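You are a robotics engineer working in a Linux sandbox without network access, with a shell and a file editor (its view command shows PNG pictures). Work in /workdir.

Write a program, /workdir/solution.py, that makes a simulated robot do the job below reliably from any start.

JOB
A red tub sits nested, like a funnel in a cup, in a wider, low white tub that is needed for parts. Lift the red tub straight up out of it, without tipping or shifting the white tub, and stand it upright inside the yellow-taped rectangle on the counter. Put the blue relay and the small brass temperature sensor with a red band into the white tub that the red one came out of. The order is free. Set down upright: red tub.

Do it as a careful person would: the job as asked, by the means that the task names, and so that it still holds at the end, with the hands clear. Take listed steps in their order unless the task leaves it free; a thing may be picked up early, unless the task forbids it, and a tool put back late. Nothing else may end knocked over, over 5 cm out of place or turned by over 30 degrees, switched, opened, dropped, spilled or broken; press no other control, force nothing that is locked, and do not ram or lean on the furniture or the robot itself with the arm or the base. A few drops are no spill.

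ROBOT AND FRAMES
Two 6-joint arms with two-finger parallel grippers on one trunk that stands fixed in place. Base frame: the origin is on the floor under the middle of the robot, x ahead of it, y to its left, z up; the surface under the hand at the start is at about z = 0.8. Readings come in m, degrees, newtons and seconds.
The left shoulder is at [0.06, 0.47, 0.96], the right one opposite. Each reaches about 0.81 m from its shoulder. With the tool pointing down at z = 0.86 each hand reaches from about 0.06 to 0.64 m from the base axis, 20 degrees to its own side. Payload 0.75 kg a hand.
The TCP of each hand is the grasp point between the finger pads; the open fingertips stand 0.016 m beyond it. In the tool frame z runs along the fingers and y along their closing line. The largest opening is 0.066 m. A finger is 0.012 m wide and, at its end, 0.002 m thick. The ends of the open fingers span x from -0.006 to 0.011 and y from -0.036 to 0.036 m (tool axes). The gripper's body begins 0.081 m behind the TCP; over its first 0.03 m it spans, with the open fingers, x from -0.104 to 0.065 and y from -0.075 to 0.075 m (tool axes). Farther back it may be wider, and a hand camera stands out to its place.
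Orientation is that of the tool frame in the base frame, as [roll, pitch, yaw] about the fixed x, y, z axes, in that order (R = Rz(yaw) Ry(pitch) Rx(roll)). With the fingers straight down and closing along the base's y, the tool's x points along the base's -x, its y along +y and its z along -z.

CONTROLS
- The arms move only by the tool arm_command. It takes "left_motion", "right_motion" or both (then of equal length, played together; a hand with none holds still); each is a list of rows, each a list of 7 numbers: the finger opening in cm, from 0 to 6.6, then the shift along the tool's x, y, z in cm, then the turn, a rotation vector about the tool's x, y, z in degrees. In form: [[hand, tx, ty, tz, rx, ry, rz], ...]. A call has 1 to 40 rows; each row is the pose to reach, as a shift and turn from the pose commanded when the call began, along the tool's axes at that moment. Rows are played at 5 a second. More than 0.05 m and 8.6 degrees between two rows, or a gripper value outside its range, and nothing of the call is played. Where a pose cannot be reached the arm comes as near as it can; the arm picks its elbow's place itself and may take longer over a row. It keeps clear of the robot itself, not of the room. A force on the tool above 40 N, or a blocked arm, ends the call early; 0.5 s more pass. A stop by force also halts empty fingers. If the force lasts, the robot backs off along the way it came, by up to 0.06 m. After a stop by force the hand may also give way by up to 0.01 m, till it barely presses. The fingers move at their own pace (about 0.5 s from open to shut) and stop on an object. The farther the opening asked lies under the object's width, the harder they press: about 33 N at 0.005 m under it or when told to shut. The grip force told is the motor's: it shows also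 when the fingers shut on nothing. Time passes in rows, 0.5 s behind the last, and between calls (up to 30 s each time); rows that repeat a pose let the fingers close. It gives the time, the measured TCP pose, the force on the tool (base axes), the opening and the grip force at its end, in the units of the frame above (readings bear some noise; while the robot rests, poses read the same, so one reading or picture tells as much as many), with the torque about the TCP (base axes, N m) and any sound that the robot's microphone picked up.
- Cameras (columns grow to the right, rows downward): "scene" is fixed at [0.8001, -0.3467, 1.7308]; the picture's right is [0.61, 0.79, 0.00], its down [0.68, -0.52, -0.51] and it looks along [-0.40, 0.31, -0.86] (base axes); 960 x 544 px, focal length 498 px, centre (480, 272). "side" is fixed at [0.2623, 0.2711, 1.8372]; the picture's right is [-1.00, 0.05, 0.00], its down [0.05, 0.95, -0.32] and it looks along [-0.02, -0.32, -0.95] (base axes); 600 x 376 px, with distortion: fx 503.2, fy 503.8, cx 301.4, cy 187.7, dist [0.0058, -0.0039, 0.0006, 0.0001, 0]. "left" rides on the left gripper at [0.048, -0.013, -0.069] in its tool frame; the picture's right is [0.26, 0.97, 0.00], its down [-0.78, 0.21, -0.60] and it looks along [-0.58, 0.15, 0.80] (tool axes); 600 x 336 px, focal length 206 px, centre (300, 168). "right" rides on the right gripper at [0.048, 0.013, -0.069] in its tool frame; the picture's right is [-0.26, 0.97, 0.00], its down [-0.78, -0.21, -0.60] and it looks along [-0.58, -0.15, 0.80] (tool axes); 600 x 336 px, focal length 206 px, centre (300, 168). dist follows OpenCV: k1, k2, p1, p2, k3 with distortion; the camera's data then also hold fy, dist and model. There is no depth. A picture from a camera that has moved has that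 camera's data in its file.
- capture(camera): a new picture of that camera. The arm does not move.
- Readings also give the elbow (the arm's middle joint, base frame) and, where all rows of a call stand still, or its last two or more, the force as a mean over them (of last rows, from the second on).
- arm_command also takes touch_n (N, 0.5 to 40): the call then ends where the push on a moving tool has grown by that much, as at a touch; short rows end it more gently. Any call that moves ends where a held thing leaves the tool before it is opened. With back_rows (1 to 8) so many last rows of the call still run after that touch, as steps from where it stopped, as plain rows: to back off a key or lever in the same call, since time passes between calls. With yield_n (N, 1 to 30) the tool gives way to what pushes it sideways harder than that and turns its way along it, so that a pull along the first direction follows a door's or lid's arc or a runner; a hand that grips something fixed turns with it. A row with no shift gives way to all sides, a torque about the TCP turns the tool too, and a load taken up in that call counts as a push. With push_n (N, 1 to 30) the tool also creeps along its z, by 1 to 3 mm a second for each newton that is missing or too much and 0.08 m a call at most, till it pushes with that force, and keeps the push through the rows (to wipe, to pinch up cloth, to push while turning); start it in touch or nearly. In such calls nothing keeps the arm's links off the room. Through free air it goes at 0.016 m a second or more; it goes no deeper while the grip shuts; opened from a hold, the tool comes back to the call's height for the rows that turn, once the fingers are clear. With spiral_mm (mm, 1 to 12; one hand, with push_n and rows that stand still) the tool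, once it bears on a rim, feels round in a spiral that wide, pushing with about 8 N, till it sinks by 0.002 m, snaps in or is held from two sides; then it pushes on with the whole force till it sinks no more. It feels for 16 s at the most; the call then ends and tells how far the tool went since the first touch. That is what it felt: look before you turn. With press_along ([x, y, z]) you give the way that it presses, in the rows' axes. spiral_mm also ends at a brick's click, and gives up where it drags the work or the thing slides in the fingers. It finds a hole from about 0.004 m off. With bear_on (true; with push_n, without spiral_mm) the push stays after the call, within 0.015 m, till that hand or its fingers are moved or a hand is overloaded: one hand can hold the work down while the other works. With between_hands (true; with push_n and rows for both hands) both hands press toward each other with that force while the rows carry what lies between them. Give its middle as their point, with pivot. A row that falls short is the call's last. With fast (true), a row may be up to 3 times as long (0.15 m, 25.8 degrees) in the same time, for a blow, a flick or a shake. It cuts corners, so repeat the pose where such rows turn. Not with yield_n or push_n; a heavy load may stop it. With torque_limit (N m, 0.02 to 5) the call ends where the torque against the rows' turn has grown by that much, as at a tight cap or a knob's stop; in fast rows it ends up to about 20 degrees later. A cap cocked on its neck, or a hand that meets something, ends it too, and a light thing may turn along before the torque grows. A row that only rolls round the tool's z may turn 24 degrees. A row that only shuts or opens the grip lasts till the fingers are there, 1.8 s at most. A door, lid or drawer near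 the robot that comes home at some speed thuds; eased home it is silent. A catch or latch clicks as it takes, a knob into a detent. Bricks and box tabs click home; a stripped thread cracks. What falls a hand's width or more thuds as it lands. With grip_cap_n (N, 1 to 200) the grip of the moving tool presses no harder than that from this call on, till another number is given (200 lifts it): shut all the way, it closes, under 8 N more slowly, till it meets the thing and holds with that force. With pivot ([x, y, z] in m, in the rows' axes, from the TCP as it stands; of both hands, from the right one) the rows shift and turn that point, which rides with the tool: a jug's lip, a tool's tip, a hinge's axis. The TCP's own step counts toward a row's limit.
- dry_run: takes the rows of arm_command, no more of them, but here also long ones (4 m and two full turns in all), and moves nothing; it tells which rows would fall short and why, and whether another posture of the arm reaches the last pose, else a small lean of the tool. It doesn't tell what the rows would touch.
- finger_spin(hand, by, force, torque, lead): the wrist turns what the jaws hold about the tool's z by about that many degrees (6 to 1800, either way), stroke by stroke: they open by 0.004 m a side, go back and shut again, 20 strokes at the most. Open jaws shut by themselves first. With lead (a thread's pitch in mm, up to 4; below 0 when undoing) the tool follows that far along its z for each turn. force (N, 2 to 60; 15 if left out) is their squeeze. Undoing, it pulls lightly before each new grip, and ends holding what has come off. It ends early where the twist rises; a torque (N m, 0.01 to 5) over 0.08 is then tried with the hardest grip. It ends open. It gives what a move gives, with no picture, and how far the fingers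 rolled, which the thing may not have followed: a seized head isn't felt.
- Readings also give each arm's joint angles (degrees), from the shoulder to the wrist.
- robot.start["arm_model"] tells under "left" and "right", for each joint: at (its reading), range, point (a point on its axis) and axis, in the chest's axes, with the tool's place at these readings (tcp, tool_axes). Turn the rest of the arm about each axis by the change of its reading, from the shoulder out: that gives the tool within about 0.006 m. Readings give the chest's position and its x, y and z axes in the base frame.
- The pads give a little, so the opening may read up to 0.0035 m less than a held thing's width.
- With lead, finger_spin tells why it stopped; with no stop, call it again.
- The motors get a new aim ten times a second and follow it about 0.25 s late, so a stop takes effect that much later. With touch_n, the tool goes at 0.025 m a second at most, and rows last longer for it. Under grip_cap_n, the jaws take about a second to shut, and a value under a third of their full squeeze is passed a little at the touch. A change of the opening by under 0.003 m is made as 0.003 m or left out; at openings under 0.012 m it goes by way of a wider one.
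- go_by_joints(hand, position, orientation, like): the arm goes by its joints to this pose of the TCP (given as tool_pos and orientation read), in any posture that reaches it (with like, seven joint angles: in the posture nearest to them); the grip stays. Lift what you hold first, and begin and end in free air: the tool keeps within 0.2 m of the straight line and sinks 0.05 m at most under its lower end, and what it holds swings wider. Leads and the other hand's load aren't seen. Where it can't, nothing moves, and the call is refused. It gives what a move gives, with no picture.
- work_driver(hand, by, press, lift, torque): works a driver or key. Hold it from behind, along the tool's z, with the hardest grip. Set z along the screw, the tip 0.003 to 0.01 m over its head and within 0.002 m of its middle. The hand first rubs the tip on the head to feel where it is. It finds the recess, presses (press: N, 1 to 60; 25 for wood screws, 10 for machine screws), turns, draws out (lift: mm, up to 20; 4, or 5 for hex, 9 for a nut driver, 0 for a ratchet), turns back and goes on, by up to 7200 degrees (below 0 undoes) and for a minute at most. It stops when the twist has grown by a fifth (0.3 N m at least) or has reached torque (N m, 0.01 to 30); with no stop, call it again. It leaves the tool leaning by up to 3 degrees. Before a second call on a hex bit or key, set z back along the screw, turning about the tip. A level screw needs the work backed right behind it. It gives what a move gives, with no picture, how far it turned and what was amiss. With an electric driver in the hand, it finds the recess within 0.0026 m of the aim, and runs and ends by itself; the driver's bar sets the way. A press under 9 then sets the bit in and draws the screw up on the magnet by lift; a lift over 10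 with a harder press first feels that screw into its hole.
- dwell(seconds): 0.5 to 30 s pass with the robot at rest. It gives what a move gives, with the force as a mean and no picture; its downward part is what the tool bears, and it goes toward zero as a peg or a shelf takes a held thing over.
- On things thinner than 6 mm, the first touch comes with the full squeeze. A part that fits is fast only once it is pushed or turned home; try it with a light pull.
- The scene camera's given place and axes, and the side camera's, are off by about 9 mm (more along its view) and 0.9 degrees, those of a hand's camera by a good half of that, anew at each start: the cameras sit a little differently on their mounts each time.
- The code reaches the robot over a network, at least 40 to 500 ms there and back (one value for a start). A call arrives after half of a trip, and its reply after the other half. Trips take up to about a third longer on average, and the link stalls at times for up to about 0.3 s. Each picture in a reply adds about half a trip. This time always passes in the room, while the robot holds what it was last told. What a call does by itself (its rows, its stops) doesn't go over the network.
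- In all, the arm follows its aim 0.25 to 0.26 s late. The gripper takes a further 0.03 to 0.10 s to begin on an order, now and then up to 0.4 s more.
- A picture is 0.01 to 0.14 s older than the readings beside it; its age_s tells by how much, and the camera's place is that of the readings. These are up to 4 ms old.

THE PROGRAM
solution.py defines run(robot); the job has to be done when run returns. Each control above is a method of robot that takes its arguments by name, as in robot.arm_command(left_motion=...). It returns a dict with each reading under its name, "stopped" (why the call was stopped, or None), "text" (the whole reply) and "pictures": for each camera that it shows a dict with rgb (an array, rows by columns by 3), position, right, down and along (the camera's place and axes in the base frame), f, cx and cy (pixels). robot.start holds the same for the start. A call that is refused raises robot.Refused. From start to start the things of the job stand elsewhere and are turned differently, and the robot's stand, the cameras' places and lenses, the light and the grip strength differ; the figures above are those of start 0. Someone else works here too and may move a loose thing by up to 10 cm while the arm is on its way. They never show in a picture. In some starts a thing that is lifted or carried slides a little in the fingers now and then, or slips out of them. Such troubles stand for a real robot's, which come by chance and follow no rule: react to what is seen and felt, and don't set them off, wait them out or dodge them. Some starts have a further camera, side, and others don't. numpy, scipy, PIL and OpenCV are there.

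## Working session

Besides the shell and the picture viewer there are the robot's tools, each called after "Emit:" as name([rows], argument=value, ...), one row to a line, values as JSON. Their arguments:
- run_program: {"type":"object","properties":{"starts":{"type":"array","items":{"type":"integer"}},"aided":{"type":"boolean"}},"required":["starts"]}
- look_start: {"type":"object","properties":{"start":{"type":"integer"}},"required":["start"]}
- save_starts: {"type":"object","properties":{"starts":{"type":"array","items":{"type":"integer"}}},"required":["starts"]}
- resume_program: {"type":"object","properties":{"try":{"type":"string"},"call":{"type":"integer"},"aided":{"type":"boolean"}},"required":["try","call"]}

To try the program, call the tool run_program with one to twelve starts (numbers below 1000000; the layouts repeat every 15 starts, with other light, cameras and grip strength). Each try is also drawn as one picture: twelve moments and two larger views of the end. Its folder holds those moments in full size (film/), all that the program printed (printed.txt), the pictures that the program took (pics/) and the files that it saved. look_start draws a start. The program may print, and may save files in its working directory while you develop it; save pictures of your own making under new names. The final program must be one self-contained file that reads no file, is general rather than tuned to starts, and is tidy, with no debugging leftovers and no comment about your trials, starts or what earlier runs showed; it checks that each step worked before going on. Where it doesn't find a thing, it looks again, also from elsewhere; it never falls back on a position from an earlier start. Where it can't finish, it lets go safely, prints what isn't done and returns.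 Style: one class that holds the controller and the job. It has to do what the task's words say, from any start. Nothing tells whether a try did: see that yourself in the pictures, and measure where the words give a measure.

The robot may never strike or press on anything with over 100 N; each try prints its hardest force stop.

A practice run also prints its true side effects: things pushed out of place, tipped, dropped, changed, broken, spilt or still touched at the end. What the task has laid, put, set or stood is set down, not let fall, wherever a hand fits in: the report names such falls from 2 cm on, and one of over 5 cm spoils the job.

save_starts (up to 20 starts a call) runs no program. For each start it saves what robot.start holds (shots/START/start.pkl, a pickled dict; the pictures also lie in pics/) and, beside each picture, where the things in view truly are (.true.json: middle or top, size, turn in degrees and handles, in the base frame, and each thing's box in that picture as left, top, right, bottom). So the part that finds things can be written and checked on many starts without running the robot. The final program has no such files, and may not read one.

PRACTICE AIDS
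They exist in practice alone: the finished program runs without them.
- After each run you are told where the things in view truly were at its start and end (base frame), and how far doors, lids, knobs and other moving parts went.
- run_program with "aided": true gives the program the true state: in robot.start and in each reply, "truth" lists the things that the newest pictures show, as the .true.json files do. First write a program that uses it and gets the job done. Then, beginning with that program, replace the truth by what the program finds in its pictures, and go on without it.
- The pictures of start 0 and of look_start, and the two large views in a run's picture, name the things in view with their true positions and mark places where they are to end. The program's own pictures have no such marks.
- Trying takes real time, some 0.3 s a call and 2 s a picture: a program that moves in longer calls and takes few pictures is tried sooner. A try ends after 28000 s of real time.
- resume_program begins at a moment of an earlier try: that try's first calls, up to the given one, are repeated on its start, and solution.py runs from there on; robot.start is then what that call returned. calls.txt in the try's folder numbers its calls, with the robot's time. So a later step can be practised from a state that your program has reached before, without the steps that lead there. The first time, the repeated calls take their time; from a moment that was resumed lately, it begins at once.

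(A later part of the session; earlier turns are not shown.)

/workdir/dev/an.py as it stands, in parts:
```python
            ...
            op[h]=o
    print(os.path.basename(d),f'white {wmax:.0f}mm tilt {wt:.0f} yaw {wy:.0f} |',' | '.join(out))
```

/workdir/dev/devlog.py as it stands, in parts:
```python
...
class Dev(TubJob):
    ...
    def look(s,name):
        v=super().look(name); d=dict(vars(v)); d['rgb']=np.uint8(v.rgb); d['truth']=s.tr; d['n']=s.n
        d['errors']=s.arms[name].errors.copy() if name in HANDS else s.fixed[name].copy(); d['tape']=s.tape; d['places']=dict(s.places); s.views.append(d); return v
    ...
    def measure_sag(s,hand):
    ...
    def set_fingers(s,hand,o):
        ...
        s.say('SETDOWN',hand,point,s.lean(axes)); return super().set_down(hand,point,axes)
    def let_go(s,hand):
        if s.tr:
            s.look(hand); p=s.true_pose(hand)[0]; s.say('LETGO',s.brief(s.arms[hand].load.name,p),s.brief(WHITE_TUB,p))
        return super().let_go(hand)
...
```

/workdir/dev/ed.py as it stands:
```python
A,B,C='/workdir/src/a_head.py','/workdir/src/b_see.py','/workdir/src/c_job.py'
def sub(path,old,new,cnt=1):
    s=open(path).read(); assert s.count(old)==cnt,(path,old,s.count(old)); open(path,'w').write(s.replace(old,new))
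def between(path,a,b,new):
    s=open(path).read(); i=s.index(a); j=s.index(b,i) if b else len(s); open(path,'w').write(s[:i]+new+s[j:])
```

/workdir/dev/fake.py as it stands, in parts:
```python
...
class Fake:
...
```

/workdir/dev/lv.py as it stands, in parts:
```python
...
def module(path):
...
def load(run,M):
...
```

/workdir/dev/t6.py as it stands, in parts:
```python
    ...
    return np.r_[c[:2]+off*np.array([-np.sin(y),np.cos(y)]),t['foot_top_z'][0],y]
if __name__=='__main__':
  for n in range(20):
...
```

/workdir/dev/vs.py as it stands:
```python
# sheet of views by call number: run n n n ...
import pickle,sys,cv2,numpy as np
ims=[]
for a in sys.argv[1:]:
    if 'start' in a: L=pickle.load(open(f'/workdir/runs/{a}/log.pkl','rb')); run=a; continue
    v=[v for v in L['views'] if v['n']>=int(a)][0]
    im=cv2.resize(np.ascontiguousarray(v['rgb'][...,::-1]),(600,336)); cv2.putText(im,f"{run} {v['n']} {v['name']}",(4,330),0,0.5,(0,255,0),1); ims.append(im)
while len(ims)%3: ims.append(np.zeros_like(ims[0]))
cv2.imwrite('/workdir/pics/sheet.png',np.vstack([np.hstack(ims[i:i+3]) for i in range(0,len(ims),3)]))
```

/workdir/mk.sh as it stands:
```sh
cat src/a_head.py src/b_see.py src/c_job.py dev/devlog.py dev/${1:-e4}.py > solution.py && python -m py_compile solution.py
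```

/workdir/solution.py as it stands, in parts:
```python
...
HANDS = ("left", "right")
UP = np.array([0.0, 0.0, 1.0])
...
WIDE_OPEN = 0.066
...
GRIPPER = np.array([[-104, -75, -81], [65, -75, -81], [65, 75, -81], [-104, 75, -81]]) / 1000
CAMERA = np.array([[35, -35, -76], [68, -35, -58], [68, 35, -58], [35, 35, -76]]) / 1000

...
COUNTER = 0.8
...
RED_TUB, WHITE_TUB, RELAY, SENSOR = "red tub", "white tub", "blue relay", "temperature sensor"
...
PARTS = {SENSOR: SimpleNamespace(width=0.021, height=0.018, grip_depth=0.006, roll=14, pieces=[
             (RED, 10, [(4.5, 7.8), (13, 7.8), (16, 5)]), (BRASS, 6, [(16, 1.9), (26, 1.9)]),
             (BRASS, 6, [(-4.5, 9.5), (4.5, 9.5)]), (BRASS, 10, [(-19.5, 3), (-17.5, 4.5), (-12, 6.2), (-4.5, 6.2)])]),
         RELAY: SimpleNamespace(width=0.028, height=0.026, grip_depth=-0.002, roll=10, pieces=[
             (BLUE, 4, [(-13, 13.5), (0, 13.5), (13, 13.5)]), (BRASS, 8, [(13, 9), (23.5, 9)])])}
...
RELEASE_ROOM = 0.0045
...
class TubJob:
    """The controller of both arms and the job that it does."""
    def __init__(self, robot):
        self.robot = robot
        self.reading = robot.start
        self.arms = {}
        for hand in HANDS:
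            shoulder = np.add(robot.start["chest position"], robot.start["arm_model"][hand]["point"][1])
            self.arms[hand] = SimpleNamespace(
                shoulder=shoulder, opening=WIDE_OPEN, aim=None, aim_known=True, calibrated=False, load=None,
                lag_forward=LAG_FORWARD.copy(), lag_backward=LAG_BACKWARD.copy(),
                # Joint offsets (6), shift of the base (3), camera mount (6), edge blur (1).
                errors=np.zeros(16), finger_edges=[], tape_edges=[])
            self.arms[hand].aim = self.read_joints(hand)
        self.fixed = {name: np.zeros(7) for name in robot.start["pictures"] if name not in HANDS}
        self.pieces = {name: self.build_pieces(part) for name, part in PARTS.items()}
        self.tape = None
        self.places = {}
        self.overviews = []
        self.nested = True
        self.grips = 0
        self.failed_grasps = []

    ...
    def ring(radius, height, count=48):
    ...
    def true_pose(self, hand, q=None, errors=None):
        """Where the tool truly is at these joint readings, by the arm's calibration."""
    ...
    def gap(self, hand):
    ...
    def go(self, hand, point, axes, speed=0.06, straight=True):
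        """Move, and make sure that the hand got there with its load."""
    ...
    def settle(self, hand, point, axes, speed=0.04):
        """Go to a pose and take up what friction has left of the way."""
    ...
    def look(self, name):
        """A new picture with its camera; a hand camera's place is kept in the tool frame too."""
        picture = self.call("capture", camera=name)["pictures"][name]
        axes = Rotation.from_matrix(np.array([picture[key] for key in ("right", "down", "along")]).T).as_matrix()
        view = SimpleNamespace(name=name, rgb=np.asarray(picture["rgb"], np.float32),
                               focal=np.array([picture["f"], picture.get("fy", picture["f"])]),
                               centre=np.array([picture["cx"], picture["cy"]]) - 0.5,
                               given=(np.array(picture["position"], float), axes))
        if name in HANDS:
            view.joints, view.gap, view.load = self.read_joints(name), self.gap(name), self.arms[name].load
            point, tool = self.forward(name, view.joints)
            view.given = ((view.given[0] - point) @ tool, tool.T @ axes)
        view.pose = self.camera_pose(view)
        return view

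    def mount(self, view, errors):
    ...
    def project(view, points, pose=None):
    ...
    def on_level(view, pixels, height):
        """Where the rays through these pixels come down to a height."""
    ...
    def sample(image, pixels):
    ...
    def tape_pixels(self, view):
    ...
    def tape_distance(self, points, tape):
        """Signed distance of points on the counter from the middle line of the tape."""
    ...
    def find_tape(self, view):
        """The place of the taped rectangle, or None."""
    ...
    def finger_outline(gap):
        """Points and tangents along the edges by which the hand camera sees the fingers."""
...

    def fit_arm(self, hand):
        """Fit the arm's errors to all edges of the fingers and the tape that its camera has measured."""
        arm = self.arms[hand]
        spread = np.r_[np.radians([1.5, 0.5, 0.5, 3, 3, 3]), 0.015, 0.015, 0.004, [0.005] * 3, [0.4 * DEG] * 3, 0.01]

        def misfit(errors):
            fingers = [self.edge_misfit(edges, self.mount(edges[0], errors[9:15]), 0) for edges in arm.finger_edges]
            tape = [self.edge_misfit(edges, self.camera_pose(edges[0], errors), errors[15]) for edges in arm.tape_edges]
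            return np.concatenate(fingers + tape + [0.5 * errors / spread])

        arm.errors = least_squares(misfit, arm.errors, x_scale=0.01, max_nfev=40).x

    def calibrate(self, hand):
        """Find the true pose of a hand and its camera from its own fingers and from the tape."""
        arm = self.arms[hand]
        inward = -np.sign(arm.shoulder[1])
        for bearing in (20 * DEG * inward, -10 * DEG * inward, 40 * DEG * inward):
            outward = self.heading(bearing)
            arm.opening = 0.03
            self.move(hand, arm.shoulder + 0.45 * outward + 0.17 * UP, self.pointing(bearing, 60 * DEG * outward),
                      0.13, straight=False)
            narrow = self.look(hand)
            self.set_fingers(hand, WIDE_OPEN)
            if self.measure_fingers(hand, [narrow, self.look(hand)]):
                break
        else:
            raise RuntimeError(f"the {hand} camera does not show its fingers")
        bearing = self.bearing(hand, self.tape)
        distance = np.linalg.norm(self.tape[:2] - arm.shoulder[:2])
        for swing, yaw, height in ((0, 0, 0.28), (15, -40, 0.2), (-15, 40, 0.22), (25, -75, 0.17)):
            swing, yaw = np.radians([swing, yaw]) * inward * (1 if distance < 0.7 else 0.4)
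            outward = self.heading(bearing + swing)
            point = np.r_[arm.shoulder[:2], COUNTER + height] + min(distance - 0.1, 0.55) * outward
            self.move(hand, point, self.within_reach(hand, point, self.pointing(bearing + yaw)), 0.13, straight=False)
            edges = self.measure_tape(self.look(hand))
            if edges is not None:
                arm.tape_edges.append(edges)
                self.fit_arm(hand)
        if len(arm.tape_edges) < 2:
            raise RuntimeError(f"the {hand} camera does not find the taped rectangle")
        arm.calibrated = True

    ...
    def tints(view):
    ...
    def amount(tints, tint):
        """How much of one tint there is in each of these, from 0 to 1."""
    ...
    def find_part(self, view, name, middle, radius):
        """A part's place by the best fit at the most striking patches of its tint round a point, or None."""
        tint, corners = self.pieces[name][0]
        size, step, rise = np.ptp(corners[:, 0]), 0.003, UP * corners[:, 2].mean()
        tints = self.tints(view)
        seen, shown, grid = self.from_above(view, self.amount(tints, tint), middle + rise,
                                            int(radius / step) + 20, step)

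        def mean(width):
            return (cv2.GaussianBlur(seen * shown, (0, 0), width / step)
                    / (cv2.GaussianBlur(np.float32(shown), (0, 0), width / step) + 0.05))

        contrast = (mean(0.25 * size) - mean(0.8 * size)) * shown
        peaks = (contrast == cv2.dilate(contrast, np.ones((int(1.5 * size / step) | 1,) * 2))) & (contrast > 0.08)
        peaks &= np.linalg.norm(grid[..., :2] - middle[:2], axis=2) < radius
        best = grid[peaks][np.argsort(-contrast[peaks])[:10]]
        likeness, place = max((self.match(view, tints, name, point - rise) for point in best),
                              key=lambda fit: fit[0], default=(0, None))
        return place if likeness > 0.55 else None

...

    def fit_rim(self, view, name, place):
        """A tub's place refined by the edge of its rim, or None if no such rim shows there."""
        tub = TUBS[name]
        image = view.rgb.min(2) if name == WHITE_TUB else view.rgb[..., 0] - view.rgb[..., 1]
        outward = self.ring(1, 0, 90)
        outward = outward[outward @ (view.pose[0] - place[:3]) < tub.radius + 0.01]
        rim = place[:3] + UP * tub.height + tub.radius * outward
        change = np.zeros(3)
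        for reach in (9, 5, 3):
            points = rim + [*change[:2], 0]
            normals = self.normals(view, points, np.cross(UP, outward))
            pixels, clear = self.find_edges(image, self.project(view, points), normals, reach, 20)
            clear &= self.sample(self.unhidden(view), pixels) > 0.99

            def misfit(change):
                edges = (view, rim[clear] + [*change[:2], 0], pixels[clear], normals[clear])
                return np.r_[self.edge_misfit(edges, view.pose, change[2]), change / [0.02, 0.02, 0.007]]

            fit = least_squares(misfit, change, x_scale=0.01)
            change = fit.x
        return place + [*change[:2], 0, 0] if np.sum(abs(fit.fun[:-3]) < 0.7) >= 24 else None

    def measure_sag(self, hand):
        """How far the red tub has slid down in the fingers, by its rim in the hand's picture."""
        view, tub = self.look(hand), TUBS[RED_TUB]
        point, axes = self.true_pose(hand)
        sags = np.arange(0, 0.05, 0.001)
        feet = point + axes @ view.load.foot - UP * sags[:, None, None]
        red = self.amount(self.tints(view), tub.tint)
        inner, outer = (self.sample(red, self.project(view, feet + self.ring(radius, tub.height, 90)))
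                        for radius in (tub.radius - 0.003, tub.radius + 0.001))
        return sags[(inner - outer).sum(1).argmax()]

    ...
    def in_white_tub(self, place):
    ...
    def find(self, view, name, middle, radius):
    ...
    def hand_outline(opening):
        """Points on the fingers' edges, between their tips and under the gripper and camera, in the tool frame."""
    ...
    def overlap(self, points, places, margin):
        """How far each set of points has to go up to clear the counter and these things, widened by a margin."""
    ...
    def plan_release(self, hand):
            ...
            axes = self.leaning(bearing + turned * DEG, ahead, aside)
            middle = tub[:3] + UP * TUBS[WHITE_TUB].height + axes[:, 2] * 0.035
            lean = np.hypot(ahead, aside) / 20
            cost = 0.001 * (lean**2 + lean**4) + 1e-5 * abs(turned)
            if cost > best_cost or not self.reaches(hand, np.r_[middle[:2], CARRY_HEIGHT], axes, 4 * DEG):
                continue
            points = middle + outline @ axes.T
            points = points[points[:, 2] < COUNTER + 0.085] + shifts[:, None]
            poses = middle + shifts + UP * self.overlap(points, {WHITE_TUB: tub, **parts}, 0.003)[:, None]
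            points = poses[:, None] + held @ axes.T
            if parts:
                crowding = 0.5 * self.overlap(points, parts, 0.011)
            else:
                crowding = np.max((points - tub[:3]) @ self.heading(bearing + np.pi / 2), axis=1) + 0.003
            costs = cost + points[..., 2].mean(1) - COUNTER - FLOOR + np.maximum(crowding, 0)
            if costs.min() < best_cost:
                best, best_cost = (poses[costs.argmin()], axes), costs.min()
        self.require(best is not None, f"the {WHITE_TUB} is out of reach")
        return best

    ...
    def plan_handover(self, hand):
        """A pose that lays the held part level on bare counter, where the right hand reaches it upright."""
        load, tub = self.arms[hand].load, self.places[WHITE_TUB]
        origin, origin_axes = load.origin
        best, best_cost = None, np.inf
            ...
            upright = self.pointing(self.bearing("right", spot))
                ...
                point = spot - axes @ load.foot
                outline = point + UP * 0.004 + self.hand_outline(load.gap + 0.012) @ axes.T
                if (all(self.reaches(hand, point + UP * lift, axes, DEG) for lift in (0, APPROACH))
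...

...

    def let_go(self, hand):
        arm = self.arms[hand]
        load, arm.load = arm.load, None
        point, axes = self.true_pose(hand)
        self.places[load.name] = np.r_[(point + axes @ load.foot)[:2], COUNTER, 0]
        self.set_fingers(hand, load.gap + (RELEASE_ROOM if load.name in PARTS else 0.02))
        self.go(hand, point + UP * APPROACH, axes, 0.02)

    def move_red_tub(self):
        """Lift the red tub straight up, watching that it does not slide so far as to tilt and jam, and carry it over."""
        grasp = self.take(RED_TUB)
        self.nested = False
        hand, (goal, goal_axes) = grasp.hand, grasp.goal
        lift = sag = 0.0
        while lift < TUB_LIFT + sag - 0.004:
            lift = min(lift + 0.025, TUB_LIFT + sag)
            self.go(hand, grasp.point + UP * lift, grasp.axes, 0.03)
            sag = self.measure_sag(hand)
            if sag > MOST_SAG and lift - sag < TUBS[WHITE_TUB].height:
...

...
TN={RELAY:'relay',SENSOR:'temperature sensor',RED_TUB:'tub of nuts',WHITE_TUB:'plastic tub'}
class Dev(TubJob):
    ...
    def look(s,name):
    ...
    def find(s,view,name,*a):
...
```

```bash
cd /workdir && sed -i "s/' | '.join(out))/' | '.join(out[:12]))/" dev/an.py; python dev/tr.py 013_start18 158 180; grep '^\[1\(6[2-9]\|7[0-9]\) ' runs/013_start18/dev.txt | grep -v 'LETGO\|OPENED' | cut -c1-165; grep SAG runs/013_start8/dev.txt | cut -c1-60 | head -5; grep 'SIGHT right blue' runs/013_start12/dev.txt | cut -c1-70 | sed -n 6,12p;  python dev/vs.py 013_start18 173 175 179 013_start8 33 35 013_start12 152
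```

```text
159 arm 375.0 r [408 -26 817] 0.0196 sen[407 -33 809 123 60]
160 arm 377.5 r [405 -29 847] 0.0196 sen[403 -36 840 122 60]
161 arm 381.8 r [405 -29 923] 0.0196 sen[403 -35 915 122 54]
162 arm 384.7 r [512 -99 926] 0.0196 sen[513 -108 916 136 43]
164 arm 386.4 r [ 510 -100  917] 0.0196 sen[511 -108 907 136 43]
165 arm 389.1 r [ 511 -100  857] 0.0196 sen[511 -109 847 136 43]
166 arm 390.3 r [ 510 -100  852] 0.0196 sen[510 -110 842 136 43]
167 arm 391.8 r [ 510 -100  847] 0.0196 sen[510 -109 837 136 43]
168 arm 393.2 r [510 -99 842] 0.0196 sen[511 -109 832 135 43]
170 arm 395.9 r [510 -99 834] 0.0196 sen[510 -108 824 136 43]
172 arm 398.2 r [ 509 -101  831] 0.0241 wht[498 -102 834 -88 0] sen[512 -111 813 129 60]
174 arm 401.5 r [ 510 -100  864] 0.0241 wht[500 -100 867 -88 0] sen[514 -109 847 130 60]
175 arm 405.2 r [ 511 -101  961] 0.0241 wht[501 -100 963 -88 2] sen[515 -109 943 133 60]
176 arm 407.4 r [ 487 -110  966] 0.0241 wht[477 -109 973 -89 13] sen[487 -116 949 115 72]
178 arm 413.6 r [481 -85 953] 0.0243 wht[483 -78 961 -159 18] sen[480 -88 936 36 77]
180 arm 420.1 r [ 333 -474 1058] 0.0243 wht[329 -461 1064 -130 14] sen[331 -472 1040 69 72]
[162 385s]   move right [ 0.4927 -0.1057  0.925 ] len 128 miss [ 2.3  2.  -0.6] [ 0.8 -0.4 -0.4] gap 0.0196 F [-8.2, -6.5, 0.4] True
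[163 385s] SIGHT right white tub True 0.28 [ 0.4815 -0.0987  0.8     0.    ] {'centre': [0.5, -0.1, 0.834], 'yaw': -90.0, 'tilt': 0, 'foot_top_z': [0.8, 0.867]}
[164 386s]   move right [ 0.4929 -0.1054  0.915 ] len 10 miss [-0.1  1.4  0.3] [-0.  -0.1  0.4] gap 0.0196 F [1.6, -0.4, 3.9] True
[164 386s] SETDOWN right [ 0.4929 -0.1054  0.8332] [ 42.   8. -12.]
[165 389s]   move right [ 0.4929 -0.1054  0.8532] len 62 miss [0.5 0.6 2. ] [-0.  -0.3  0.2] gap 0.0196 F [4.9, 4.8, 6.5] True
[166 390s]   move right [ 0.4929 -0.1054  0.8492] len 6 miss [-0.  -0.1  0.9] [0.  0.1 0. ] gap 0.0196 F [5.2, 5.3, 5.6] True
[167 392s]   move right [ 0.4929 -0.1054  0.8452] len 5 miss [0.3 0.5 0.1] [ 0.   0.1 -0.1] gap 0.0196 F [5.3, 5.0, 4.9] True
[168 393s]   move right [ 0.4929 -0.1054  0.8412] len 4 miss [ 0.4  0.9 -0.9] [ 0.1  0.1 -0.1] gap 0.0196 F [5.6, 6.1, 5.2] True
[169 394s]   move right [ 0.4929 -0.1054  0.8372] len 3 miss [0.4 0.6 1.9] [-0.1  0.3 -0.1] gap 0.0196 F [0.3, 1.9, 4.0] True
[170 396s]   move right [ 0.4929 -0.1054  0.8332] len 6 miss [ 0.1  1.4 -0.9] [0.3 0.1 0.1] gap 0.0196 F [5.2, 5.3, 5.7] True
[172 398s] FINGERS right 0.0241 0.0241
[174 402s]   move right [ 0.493  -0.1041  0.8673] len 38 miss [ 0.2 -0.4 -4.8] [-0.4  0.3 -0.4] gap 0.0241 F [-3.3, -3.0, -9.2] True
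[175 405s]   move right [ 0.4932 -0.1044  0.96  ] len 97 miss [ 0.6 -0.8 -0.9] [-0.   0.4  0.2] gap 0.0241 F [-0.8, -0.1, -7.5] True
[176 407s]   move right [ 0.4665 -0.1119  0.96  ] len 28 miss [ 2.5 -1.4  6.1] [ 0.4 -0.5 -0.4] gap 0.0241 F [-8.3, -9.6, -10.1] True
[177 407s] SIGHT right white tub False 0.15 None {'centre': [0.477, -0.109, 0.974], 'yaw': -89.0, 'tilt': 13, 'foot_top_z': [0.927, 1.021]}
[178 414s]   move right [ 0.4639 -0.0891  0.96  ] len 25 miss [-0.8  0.1 -6.9] [-0.6  0.6 -0.2] gap 0.0243 F [0.6, 0.9, 2.4] True
[179 414s] SIGHT right white tub False 0.16 None {'centre': [0.483, -0.078, 0.96], 'yaw': -159.0, 'tilt': 18, 'foot_top_z': [0.908, 1.013]}
[33 87s] SAG 0.023 [ 0.4614 -0.1312  0.8938] {'centre': [0.4
[59 125s] SAG 0.0 [ 0.4609 -0.1335  0.8934] {'centre': [0.45
[61 127s] SAG 0.0 [ 0.4607 -0.1344  0.9193] {'centre': [0.44
[63 129s] SAG 0.0 [ 0.4622 -0.1337  0.9484] {'centre': [0.45
[65 131s] SAG 0.003 [ 0.4611 -0.1334  0.9601] {'centre': [0.
[118 292s] SIGHT right blue relay True [0.75] [0.3302 0.0329 0.8    5.
[120 295s] SIGHT right blue relay True [0.84] [0.3306 0.0322 0.8    4.
[122 298s] SIGHT right blue relay True [0.75] [0.3304 0.0329 0.8    5.
[124 306s] SIGHT right blue relay True [0.81] [0.3297 0.0341 0.8    4.
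[127 322s] SIGHT right blue relay True [0.92] [0.3293 0.0326 0.8    4.
[153 383s] SIGHT right blue relay False [0.38] None {'centre': [0.389,
[155 386s] SIGHT right blue relay False [0.36] None {'centre': [0.389,
```

View /workdir/pics/sheet.png

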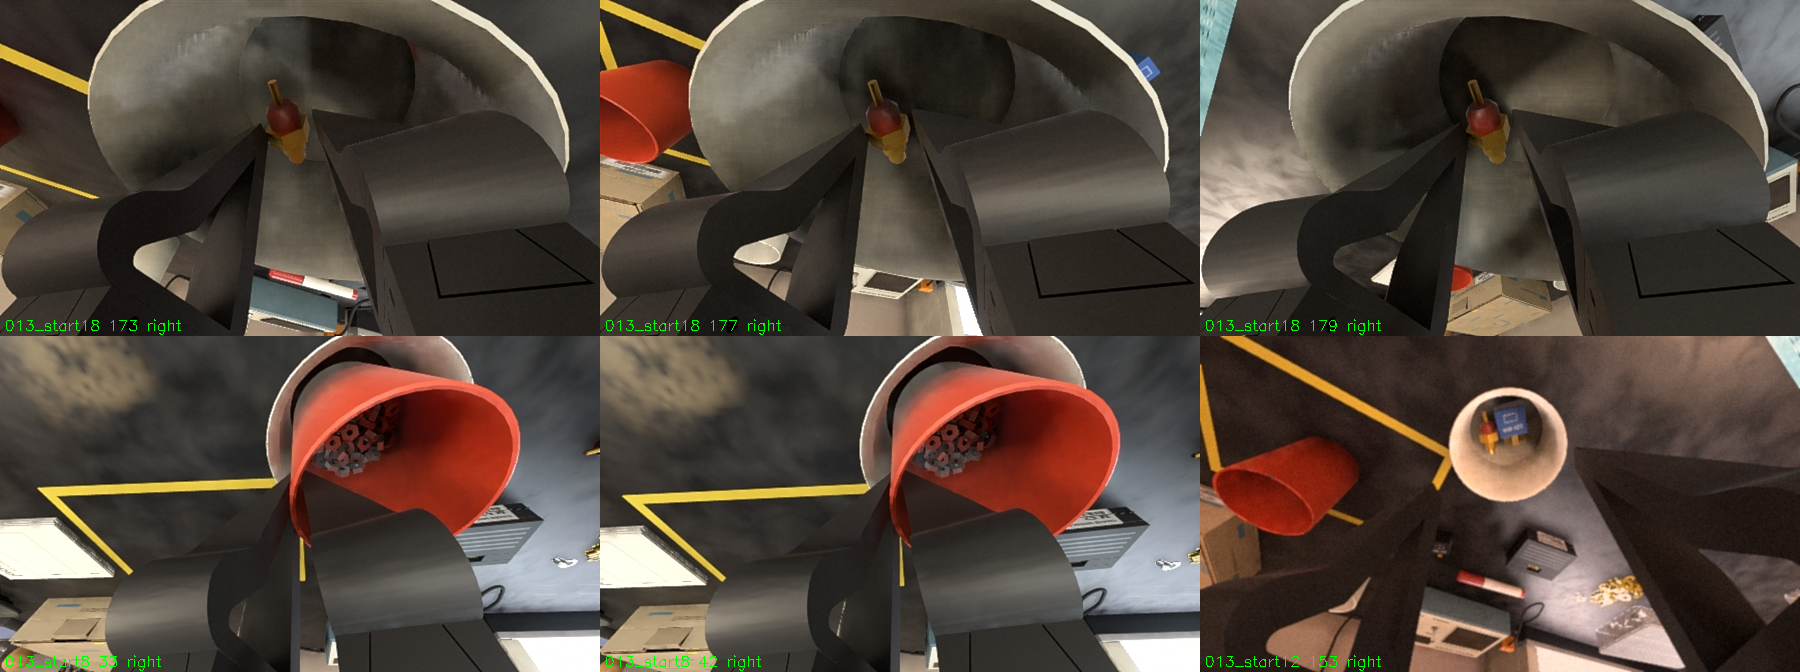

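```bash
cd /workdir && cat > dev/t7.py <<'E'
from lv import *
import glob,os
M=module('/workdir/solution.py')
for d in sorted(glob.glob('/workdir/runs/01[23]_*')):
    j,V,L=load(os.path.basename(d),M); R=[v for v in V if v.name=='right']
    def fing(v):
        pose=j.mount(v,j.arms[v.name].errors[9:15]); m=np.zeros(v.rgb.shape[:2],np.uint8)
        pts,_=j.finger_outline(v.gap)
        for p in np.split(pts,2): cv2.fillConvexPoly(m,cv2.convexHull(np.int32(j.project(v,p,pose))),1)
        c=v.rgb[cv2.erode(m,np.ones((9,9),np.uint8))>0].mean(0); return c
    def rel(c): return f'{c[0]/c[1]:.2f} {c[2]/c[1]:.2f} ({c[1]:3.0f})'
    v=[v for v in R if v.gap>.06 and M.WHITE_TUB in v.places and M.RELAY in v.places and np.linalg.norm(v.pose[0][:2]-v.places[M.WHITE_TUB][:2])<.06 and v.pose[0][2]<1.06][-1]
    px=np.int32(j.project(v,v.places[M.WHITE_TUB][:3]+j.ring(.044,.05))); w=v.rgb[px[:,1].clip(0,335),px[:,0].clip(0,599)].mean(0)
    px=np.int32(j.project(v,v.places[M.RELAY][:3]+j.ring(.008,.026))); b=np.median(v.rgb[px[:,1].clip(0,335),px[:,0].clip(0,599)],axis=0)
    print(d[-11:],'first',rel(fing(R[0])),'cal',rel(np.mean([fing(x) for x in R[:6]],0)),'last',rel(fing(v)),'tub',rel(w),'relay',b)
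E
cd dev && python t7.py
```

```text
Traceback (most recent call last):
  File "/workdir/dev/t7.py", line 12, in <module>
    v=[v for v in R if v.gap>.06 and M.WHITE_TUB in v.places and M.RELAY in v.places and np.linalg.norm(v.pose[0][:2]-v.places[M.WHITE_TUB][:2])<.06 and v.pose[0][2]<1.06][-1]
      ~~~~~~~~~~~~~~~~~~~~~~~~~~~~~~~~~~~~~~~~~~~~~~~~~~~~~~~~~~~~~~~~~~~~~~~~~~~~~~~~~~~~~~~~~~~~~~~~~~~~~~~~~~~~~~~~~~~~~~~~~~~~~~~~~~~~~~~~~~~~~~~~~~~~~~~~~~~~~~~~~~~~~^^^^
IndexError: list index out of range
```

```bash
cd /workdir/dev && sed -i 's/<.06 and v.pose\[0\]\[2\]<1.06/<.1 and v.pose[0][2]<1.07/' t7.py && python t7.py
```

```text
/012_start1 first 1.20 0.86 ( 28) cal 1.17 0.88 ( 33) last 1.17 0.88 ( 27) tub 1.10 0.88 (184) relay [ 76.   94.5 147.5]
012_start11 first 1.02 0.93 ( 44) cal 1.03 0.91 ( 39) last 1.03 0.90 ( 35) tub 0.99 0.91 (204) relay [102.  131.  166.5]
012_start13 first 1.10 0.89 ( 38) cal 1.11 0.89 ( 37) last 1.10 0.88 ( 33) tub 1.06 0.88 (190) relay [ 80.5 103.5 144. ]
/012_start3 first 1.07 0.97 ( 50) cal 1.11 0.93 ( 43) last 1.11 0.92 ( 41) tub 1.06 0.91 (227) relay [119.  130.5 162.5]
/012_start5 first 1.14 0.82 ( 38) cal 1.13 0.84 ( 38) last 1.11 0.84 ( 41) tub 1.04 0.88 (228) relay [102.5 125.  170.5]
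/012_start9 first 1.08 0.91 ( 34) cal 1.09 0.90 ( 36) last 1.08 0.89 ( 39) tub 1.04 0.89 (222) relay [ 73.5  96.  139.5]
013_start10 first 1.13 0.85 ( 36) cal 1.12 0.86 ( 35) last 1.11 0.86 ( 35) tub 1.07 0.86 (206) relay [ 68.  89. 121.]
013_start12 first 1.44 0.80 ( 29) cal 1.43 0.80 ( 30) last 1.38 0.82 ( 32) tub 1.23 0.82 (189) relay [ 79.   84.  111.5]
013_start18 first 1.12 0.87 ( 36) cal 1.13 0.86 ( 34) last 1.10 0.87 ( 32) tub 1.07 0.84 ( 51) relay [110.5 116.  119. ]
/013_start2 first 1.06 0.95 ( 37) cal 1.05 0.95 ( 40) last 1.03 0.96 ( 45) tub 1.02 0.92 (233) relay [105. 127. 167.]
013_start20 first 1.12 0.87 ( 35) cal 1.10 0.88 ( 37) last 1.09 0.88 ( 35) tub 1.05 0.88 (197) relay [ 74.5  94.5 130. ]
/013_start4 first 1.10 0.93 ( 36) cal 1.11 0.92 ( 35) last 1.09 0.92 ( 31) tub 1.05 0.92 (198) relay [ 86.  106.  144.5]
/013_start7 first 1.00 0.95 ( 41) cal 0.99 0.97 ( 43) last 0.97 0.98 ( 44) tub 0.96 0.96 (220) relay [ 69.5 103.5 159. ]
/013_start8 first 1.07 0.92 ( 45) cal 1.07 0.91 ( 40) last 1.06 0.90 ( 44) tub 1.03 0.91 (234) relay [ 81.5 105.5 153. ]
```

```bash
cd /workdir && python - <<'E'
import sys; sys.path.insert(0,'dev')
from ed import *
sub(A,'''CAMERA = np''','''FINGER_COLOUR = np.array([1.06, 1.0, 0.93])
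CAMERA = np''')
sub(A,'''        self.pieces = {''','''        self.gains = {name: np.ones(3) for name in (*self.fixed, *HANDS)}
        self.pieces = {''')
sub(A,'''        view = SimpleNamespace(name=name, rgb=np.asarray(picture["rgb"], np.float32),
                               focal=np.array''','''        rgb = np.asarray(picture["rgb"], np.float32)
        rgb = rgb * np.float32(self.gains[name]) ** (1 - 0.6 * rgb.mean(2, keepdims=True) / 255)
        view = SimpleNamespace(name=name, rgb=rgb, focal=np.array''')
sub(A,'''    def fit_arm(self''','''    def balance_colours(self, view):
        """Take the colour cast out of a hand camera's pictures, by the grey of its fingers."""
        pose = self.mount(view, self.arms[view.name].errors[9:15])
        fingers = np.zeros(view.rgb.shape[:2], np.uint8)
        for outline in np.split(self.finger_outline(view.gap)[0], 2):
            cv2.fillConvexPoly(fingers, cv2.convexHull(np.int32(self.project(view, outline, pose))), 1)
        colour = view.rgb[cv2.erode(fingers, np.ones((9, 9), np.uint8)) > 0].mean(0) + 1
        self.gains[view.name] *= np.clip(FINGER_COLOUR * colour[1] / colour, 0.6, 1.6)

    def fit_arm(self''')
sub(A,'''camera does not show its fingers")
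''','''camera does not show its fingers")
        self.balance_colours(narrow)
''')
between(B,'''        sags = np.arange''',None,'''        middle, sags = point + axes @ view.load.foot + UP * tub.height, np.arange(0, 0.05, 0.001)
        outward = self.rim_in_outline(view, tub, middle)
        red = self.amount(self.tints(view), tub.tint)
        inner, outer = (self.sample(red, self.project(view, middle + radius * outward - UP * sags[:, None, None]))
                        for radius in (tub.radius - 0.003, tub.radius + 0.002))
        return sags[np.clip(inner - 2 * outer, 0, 0.5).sum(1).argmax()]
''')
sub(B,'''        outward = self.ring(1, 0, 90)
        outward = outward[outward @ (view.pose[0] - place[:3]) < tub.radius + 0.01]
''','''        outward = self.rim_in_outline(view, tub, place[:3])
''')
sub(B,'''    def fit_rim(self''','''    def rim_in_outline(self, view, tub, middle):
        """The outward directions in which a tub's rim, and not its wall, bounds it in a view."""
        outward = self.ring(1, 0, 90)
        return outward[outward @ (view.pose[0] - middle) < tub.radius + 0.01]

    def fit_rim(self''')
sub(B,'''        return place if likeness > 0.55 else None''','''        return place if likeness > 0.55 or likeness > 0.4 and not self.nested and self.in_white_tub(place) else None''')
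between(C,'    def let_go(','    def move_red_tub','''    def let_go(self, hand):
        """Open and draw back. Over the white tub the fingers narrow on the way, lest it jam on them and come along."""
        arm = self.arms[hand]
        load, arm.load = arm.load, None
        point, axes = self.true_pose(hand)
        place = self.places[load.name] = np.r_[(point + axes @ load.foot)[:2], COUNTER, 0]
        if load.name in PARTS and self.in_white_tub(place):
            for lift in (0.018, 0.036):
                self.set_fingers(hand, load.gap + RELEASE_ROOM)
                self.settle(hand, point + UP * lift, axes, 0.02)
                self.set_fingers(hand, load.gap - 0.008)
                if self.gap(hand) < load.gap - 0.006:
                    break
        else:
            self.set_fingers(hand, min(load.gap + (0.012 if load.name in PARTS else 0.006), WIDE_OPEN))
        self.go(hand, point + UP * 0.045, axes, 0.02)

''')
sub(C,"{WHITE_TUB: tub, **parts}, 0.003)","{WHITE_TUB: tub, **parts}, 0.005)")
sub(C,"self.overlap(points, parts, 0.011)","self.overlap(points, parts, 0.012)")
sub('dev/devlog.py',"d['rgb']=np.uint8(v.rgb);","d['rgb']=np.uint8(v.rgb.clip(0,255));")
E
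sh mk.sh; cat > dev/t8.py <<'E'
# sag on logged views; also on warped (synthetic) slides
from lv import *
import glob,os
M=module('/workdir/solution.py')
for d in sorted(glob.glob('/workdir/runs/01[23]_*')):
    j,V,L=load(os.path.basename(d),M); out=[]
    for v in V:
        if v.name=='right' and v.load and v.load.name==M.RED_TUB:
            j.look=lambda h:v; j.read_joints=lambda h:v.joints
            a=j.measure_sag('right'); f=v.load.foot.copy(); v.load.foot=f-[0,0,.012]; b=j.measure_sag('right'); v.load.foot=f
            out.append((round(a*1000),round(b*1000)))
    print(d[-11:],out)
E
cd dev; python t8.py
```

```text
/012_start1 [(0, 11), (0, 10), (0, 9), (0, 9), (0, 9), (0, 10)]
012_start11 [(1, 13), (2, 14), (1, 13), (0, 12), (1, 13), (0, 12)]
012_start13 [(0, 14), (2, 13), (1, 13), (1, 13), (1, 13), (1, 12)]
/012_start3 [(1, 12), (0, 12), (0, 12), (0, 11), (0, 11), (0, 12)]
/012_start5 [(4, 15), (3, 15), (4, 15), (4, 16), (2, 14), (0, 12)]
/012_start9 [(0, 12), (1, 13), (1, 13), (1, 13), (0, 13), (0, 11)]
013_start10 [(0, 11), (0, 13), (0, 12), (0, 12), (1, 13), (0, 12)]
013_start12 [(0, 12), (0, 12), (2, 14), (1, 13), (0, 13), (0, 12)]
013_start18 [(0, 11), (0, 12), (1, 11), (1, 12), (0, 12), (0, 10)]
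/013_start2 [(0, 11), (1, 11), (1, 13), (0, 13), (1, 11), (0, 12)]
013_start20 [(0, 11), (2, 14), (1, 13), (2, 14), (1, 13), (0, 12)]
/013_start4 [(0, 12), (1, 13), (1, 14), (1, 13), (1, 12), (0, 11)]
/013_start7 [(1, 14), (1, 13), (2, 14), (2, 14), (2, 14), (1, 13)]
/013_start8 [(6, 10), (0, 12), (0, 10), (0, 10), (0, 10), (0, 10), (0, 9), (0, 9)]
```

Emit:
save_starts(starts=[100,101,102,103,104,105,106,107,108,109,110,111,112,113,114,115,116,117,118,119])

```text
shots/100: start.pkl, pics/000_scene.true.json, pics/000_right.true.json, pics/000_left.true.json, pics/000_side.true.json
shots/101: start.pkl, pics/000_scene.true.json, pics/000_right.true.json, pics/000_left.true.json, pics/000_side.true.json
shots/102: start.pkl, pics/000_scene.true.json, pics/000_right.true.json, pics/000_left.true.json, pics/000_side.true.json
shots/103: start.pkl, pics/000_scene.true.json, pics/000_right.true.json, pics/000_left.true.json, pics/000_side.true.json
shots/104: start.pkl, pics/000_scene.true.json, pics/000_right.true.json, pics/000_left.true.json, pics/000_side.true.json
shots/105: start.pkl, pics/000_scene.true.json, pics/000_right.true.json, pics/000_left.true.json, pics/000_side.true.json
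shots/106: start.pkl, pics/000_scene.true.json, pics/000_right.true.json, pics/000_left.true.json, pics/000_side.true.json
shots/107: start.pkl, pics/000_scene.true.json, pics/000_right.true.json, pics/000_left.true.json, pics/000_side.true.json
shots/108: start.pkl, pics/000_scene.true.json, pics/000_right.true.json, pics/000_left.true.json, pics/000_side.true.json
shots/109: start.pkl, pics/000_scene.true.json, pics/000_right.true.json, pics/000_left.true.json, pics/000_side.true.json
shots/110: start.pkl, pics/000_scene.true.json, pics/000_right.true.json, pics/000_left.true.json, pics/000_side.true.json
shots/111: start.pkl, pics/000_scene.true.json, pics/000_right.true.json, pics/000_left.true.json, pics/000_side.true.json
shots/112: start.pkl, pics/000_scene.true.json, pics/000_right.true.json, pics/000_left.true.json, pics/000_side.true.json
shots/113: start.pkl, pics/000_scene.true.json, pics/000_right.true.json, pics/000_left.true.json, pics/000_side.true.json
shots/114: start.pkl, pics/000_scene.true.json, pics/000_right.true.json, pics/000_left.true.json, pics/000_side.true.json
shots/115: start.pkl, pics/000_scene.true.json, pics/000_right.true.json, pics/000_left.true.json, pics/000_side.true.json
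shots/116: start.pkl, pics/000_scene.true.json, pics/000_right.true.json, pics/000_left.true.json, pics/000_side.true.json
shots/117: start.pkl, pics/000_scene.true.json, pics/000_right.true.json, pics/000_left.true.json, pics/000_side.true.json
shots/118: start.pkl, pics/000_scene.true.json, pics/000_right.true.json, pics/000_left.true.json, pics/000_side.true.json
shots/119: start.pkl, pics/000_scene.true.json, pics/000_right.true.json, pics/000_left.true.json, pics/000_side.true.json
```

Emit:
save_starts(starts=[120,121,122,123,124,125,126,127,128,129,130,131,132,133,134,135,136,137,138,139])

```text
shots/120: start.pkl, pics/000_scene.true.json, pics/000_right.true.json, pics/000_left.true.json, pics/000_side.true.json
shots/121: start.pkl, pics/000_scene.true.json, pics/000_right.true.json, pics/000_left.true.json, pics/000_side.true.json
shots/122: start.pkl, pics/000_scene.true.json, pics/000_right.true.json, pics/000_left.true.json, pics/000_side.true.json
shots/123: start.pkl, pics/000_scene.true.json, pics/000_right.true.json, pics/000_left.true.json, pics/000_side.true.json
shots/124: start.pkl, pics/000_scene.true.json, pics/000_right.true.json, pics/000_left.true.json, pics/000_side.true.json
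shots/125: start.pkl, pics/000_scene.true.json, pics/000_right.true.json, pics/000_left.true.json, pics/000_side.true.json
shots/126: start.pkl, pics/000_scene.true.json, pics/000_right.true.json, pics/000_left.true.json, pics/000_side.true.json
shots/127: start.pkl, pics/000_scene.true.json, pics/000_right.true.json, pics/000_left.true.json, pics/000_side.true.json
shots/128: start.pkl, pics/000_scene.true.json, pics/000_right.true.json, pics/000_left.true.json, pics/000_side.true.json
shots/129: start.pkl, pics/000_scene.true.json, pics/000_right.true.json, pics/000_left.true.json, pics/000_side.true.json
shots/130: start.pkl, pics/000_scene.true.json, pics/000_right.true.json, pics/000_left.true.json, pics/000_side.true.json
shots/131: start.pkl, pics/000_scene.true.json, pics/000_right.true.json, pics/000_left.true.json, pics/000_side.true.json
shots/132: start.pkl, pics/000_scene.true.json, pics/000_right.true.json, pics/000_left.true.json, pics/000_side.true.json
shots/133: start.pkl, pics/000_scene.true.json, pics/000_right.true.json, pics/000_left.true.json, pics/000_side.true.json
shots/134: start.pkl, pics/000_scene.true.json, pics/000_right.true.json, pics/000_left.true.json, pics/000_side.true.json
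shots/135: start.pkl, pics/000_scene.true.json, pics/000_right.true.json, pics/000_left.true.json, pics/000_side.true.json
shots/136: start.pkl, pics/000_scene.true.json, pics/000_right.true.json, pics/000_left.true.json, pics/000_side.true.json
shots/137: start.pkl, pics/000_scene.true.json, pics/000_right.true.json, pics/000_left.true.json, pics/000_side.true.json
shots/138: start.pkl, pics/000_scene.true.json, pics/000_right.true.json, pics/000_left.true.json, pics/000_side.true.json
shots/139: start.pkl, pics/000_scene.true.json, pics/000_right.true.json, pics/000_left.true.json, pics/000_side.true.json
```

```bash
cd /workdir && python - <<'E'
import sys; sys.path.insert(0,'dev')
from ed import *
sub(C,"(0.012 if load.name in PARTS else 0.006)","(0.008 if self.in_white_tub(place) else 0.016)")
sub(C,"self.hand_outline(load.gap + 0.012)","self.hand_outline(load.gap + 0.016)")
E
sh mk.sh; cat dev/fake.py dev/geo.py | head -40; cat > dev/t9.py <<'E'
# fixed cameras on saved starts
from lv import *
import json,glob
from multiprocessing import Pool
from fake import Fake
M=module('/workdir/solution.py')
def one(n):
    j=M.TubJob(Fake(n)); s=f'{n}'; best=[]
    om=j.match
    def match(*a):
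        r=om(*a); best.append(r[0]); return r
    j.match=match
    for cam in j.fixed:
        T=json.load(open(glob.glob(f'/workdir/shots/{n}/pics/*{cam}*.true.json')[0])); T=T if isinstance(T,list) else T['things']
        v=j.look(cam); t=j.find_tape(v); s+=f' | {cam[:2]}'
        if t is None: s+=' NOTAPE'
        else:
            j.tape=t; px=np.argwhere(j.tape_pixels(v))[:,::-1]; px=px[abs(j.tape_distance(j.on_level(v,px*1.,.8),t))<.004]
            hsv=np.median(cv2.cvtColor(v.rgb/255,cv2.COLOR_RGB2HSV)[px[:,1],px[:,0]],axis=0); s+=f' h{hsv[0]:.0f} s{hsv[1]:.2f}'
        for name in M.GOALS:
            best.clear(); p=j.find(v,name,M.WORK_MIDDLE,M.WORK_RADIUS); b=sorted(best+[0,0])[::-1]
            d=min([np.linalg.norm(p[:2]-x['centre'][:2]) for x in T if x['name']==M.TN[name]]+[9]) if p is not None else None
            s+=' '+(f'{100*j.best:.0f}' if name in M.TUBS else f'{100*b[0]:.0f}')+('?' if d is None else '' if d<.06 else 'WRONG')
    return s
if __name__=='__main__':
    for s in Pool(4).map(one,range(int(sys.argv[1]),int(sys.argv[2]))): print(s)
E
cd dev; OMP_NUM_THREADS=1 python t9.py 100 140
```

```text
import pickle,sys,numpy as np
class Fake:
    class Refused(Exception): pass
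    def __init__(s,n): s.start=pickle.load(open(f'/workdir/shots/{n}/start.pkl','rb'))
    def capture(s,camera): return dict(pictures={camera:s.start['pictures'][camera]},stopped=None)
import numpy as np, cv2, pickle, json, glob
from scipy.spatial.transform import Rotation as Rot
from scipy.optimize import least_squares
from scipy.ndimage import map_coordinates
np.set_printoptions(precision=4,suppress=True,linewidth=200)
def cam(p):
    M=np.array([p['right'],p['down'],p['along']],float).T
    M=Rot.from_matrix(M).as_matrix()
    return dict(c=np.array(p['position'],float),M=M,f=np.array([p['f'],p.get('fy',p['f'])]),o=np.array([p['cx'],p['cy']])-0.5)
def proj(k,X):
    q=(np.asarray(X)-k['c'])@k['M']; return q[...,:2]/np.maximum(q[...,2:],1e-3)*k['f']+k['o']
def ray(k,uv):
    uv=np.asarray(uv,float); q=np.concatenate([(uv-k['o'])/k['f'],np.ones(uv.shape[:-1]+(1,))],-1); return q@k['M'].T
def onz(k,uv,z):
    d=ray(k,uv); return k['c']+d*((z-k['c'][2])/np.minimum(d[...,2:],-1e-3))
def moved(k,x):
    return dict(k,c=k['c']+x[:3],M=Rot.from_rotvec(x[3:6]).as_matrix()@k['M'])
def hsv(rgb): return cv2.cvtColor(rgb.astype(np.float32)/255,cv2.COLOR_RGB2HSV)
def yellow(rgb):
    h=hsv(rgb); return (h[...,0]>36)&(h[...,0]<68)&(h[...,1]>0.45)&(h[...,2]>0.45)
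def red(rgb):
    h=hsv(rgb); return ((h[...,0]<18)|(h[...,0]>345))&(h[...,1]>0.55)&(h[...,2]>0.2)
def samp(img,uv): return map_coordinates(img,[uv[...,1],uv[...,0]],order=1,mode='nearest')
def edge(img,uv,n,reach,mins):
    """falling edge along n"""
    t=np.arange(-reach,reach+.01,0.25)
    P=samp(img,uv[:,None]+t[None,:,None]*n[:,None])
    g=P[:,:-8]-P[:,8:]; tt=t[4:-4]
    i=g.argmax(1); gm=g.max(1)
    w=np.clip(g-0.6*gm[:,None],0,None)*(abs(tt[None]-tt[i][:,None])<2.1)
    s=(w*tt).sum(1)/(w.sum(1)+1e-9)
    H,W=img.shape
    ok=(gm>mins)&(i>0)&(i<len(tt)-1)&(uv[:,0]>3)&(uv[:,0]<W-4)&(uv[:,1]>3)&(uv[:,1]<H-4)
    return uv+s[:,None]*n,ok
def rect_pts(c,hx,hy,sgn,n=30):
100 | sc h43 s0.62 31 88 86 | si h45 s0.64 31 95 94
101 | sc h45 s0.67 31 93 69 | si h47 s0.58 32 96 94
102 | sc h45 s0.60 31 85 90 | si h46 s0.61 29 88 92
103 | sc h47 s0.65 31 96 90 | si h47 s0.59 31 93 94
104 | sc h46 s0.70 31 91 93 | si h45 s0.60 30 93 98
105 | sc h57 s0.56 31 88 80 | si h46 s0.62 31 82 81
106 | sc h43 s0.73 31 87 95 | si h45 s0.62 31 95 94
107 | sc h47 s0.67 31 70 94 | si h45 s0.60 27 95 97
108 | sc h49 s0.59 31 92 92 | si h49 s0.55 21? 95 97
109 | sc h44 s0.74 31 40? 25? | si h44 s0.64 31 93 93
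110 | sc h47 s0.63 31 85 92 | si h46 s0.59 31 95 94
111 | sc NOTAPE 30 89 88 | si h46 s0.63 31 88 86
112 | sc h46 s0.66 31 93 93 | si h44 s0.62 31 86 94
113 | sc h45 s0.59 30 93 89 | si h45 s0.58 25 87 96
114 | sc h45 s0.68 31 90 93 | si h45 s0.64 31 96 90
115 | sc h48 s0.60 31 95 93 | si h45 s0.56 24 94 95
116 | sc h49 s0.68 31 91 96 | si h50 s0.58 31 94 91
117 | sc h46 s0.69 31 79 89 | si h47 s0.64 31 93 96
118 | sc h48 s0.62 31 89 90 | si h50 s0.55 29 96 95
119 | sc h49 s0.68 31 85 96 | si h51 s0.59 31 92 96
120 | sc h50 s0.61 31 93 84 | si h50 s0.59 31 88 81
121 | sc h50 s0.67 31 93 92 | si h47 s0.62 31 95 95
122 | sc h43 s0.67 31 92 94 | si h42 s0.62 31 91 94
123 | sc h52 s0.59 31 89 93 | si h51 s0.55 31 93 96
124 | sc h42 s0.67 31 95 91 | si h47 s0.61 31 93 93
125 | sc h49 s0.66 30 91 82 | si h53 s0.59 31 95 91
126 | sc h45 s0.66 31 93 84 | si h47 s0.59 32 95 88
127 | sc h49 s0.68 31 94 95 | si h47 s0.63 31 92 96
128 | sc h46 s0.68 30 91 96 | si h49 s0.62 30 90 95
129 | sc h46 s0.67 30 91 89 | si h48 s0.63 31 95 95
130 | sc h42 s0.65 30 94 90 | si h45 s0.58 20? 96 94
131 | sc h45 s0.64 31 95 57 | si h47 s0.59 29 95 95
132 | sc h46 s0.67 30 39? 45? | si h44 s0.67 31 94 95
133 | sc h44 s0.72 30 90 93 | si h45 s0.62 29 93 93
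134 | sc h54 s0.58 30 91 83 | si h46 s0.59 31 94 97
135 | sc h49 s0.70 31 12? 83 | si h45 s0.60 21 83 90
136 | sc h50 s0.61 31 90 93 | si h47 s0.60 30 90 93
137 | sc h46 s0.71 31 89 97 | si h46 s0.59 30 93 95
138 | sc h45 s0.70 30 92 90 | si h47 s0.63 32 94 97
139 | sc h46 s0.65 30 85 54? | si h47 s0.62 32 91 96
```

```bash
cd /workdir && python - <<'E'
import cv2,numpy as np
ims=[cv2.resize(cv2.imread(f'shots/{n}/pics/000_scene.png'),None,fx=.8,fy=.8,interpolation=cv2.INTER_AREA) for n in(109,111,132,139)]
cv2.imwrite('pics/a.png',np.vstack([np.hstack(ims[:2]),np.hstack(ims[2:])]))
E
```

```text
(no output)
```

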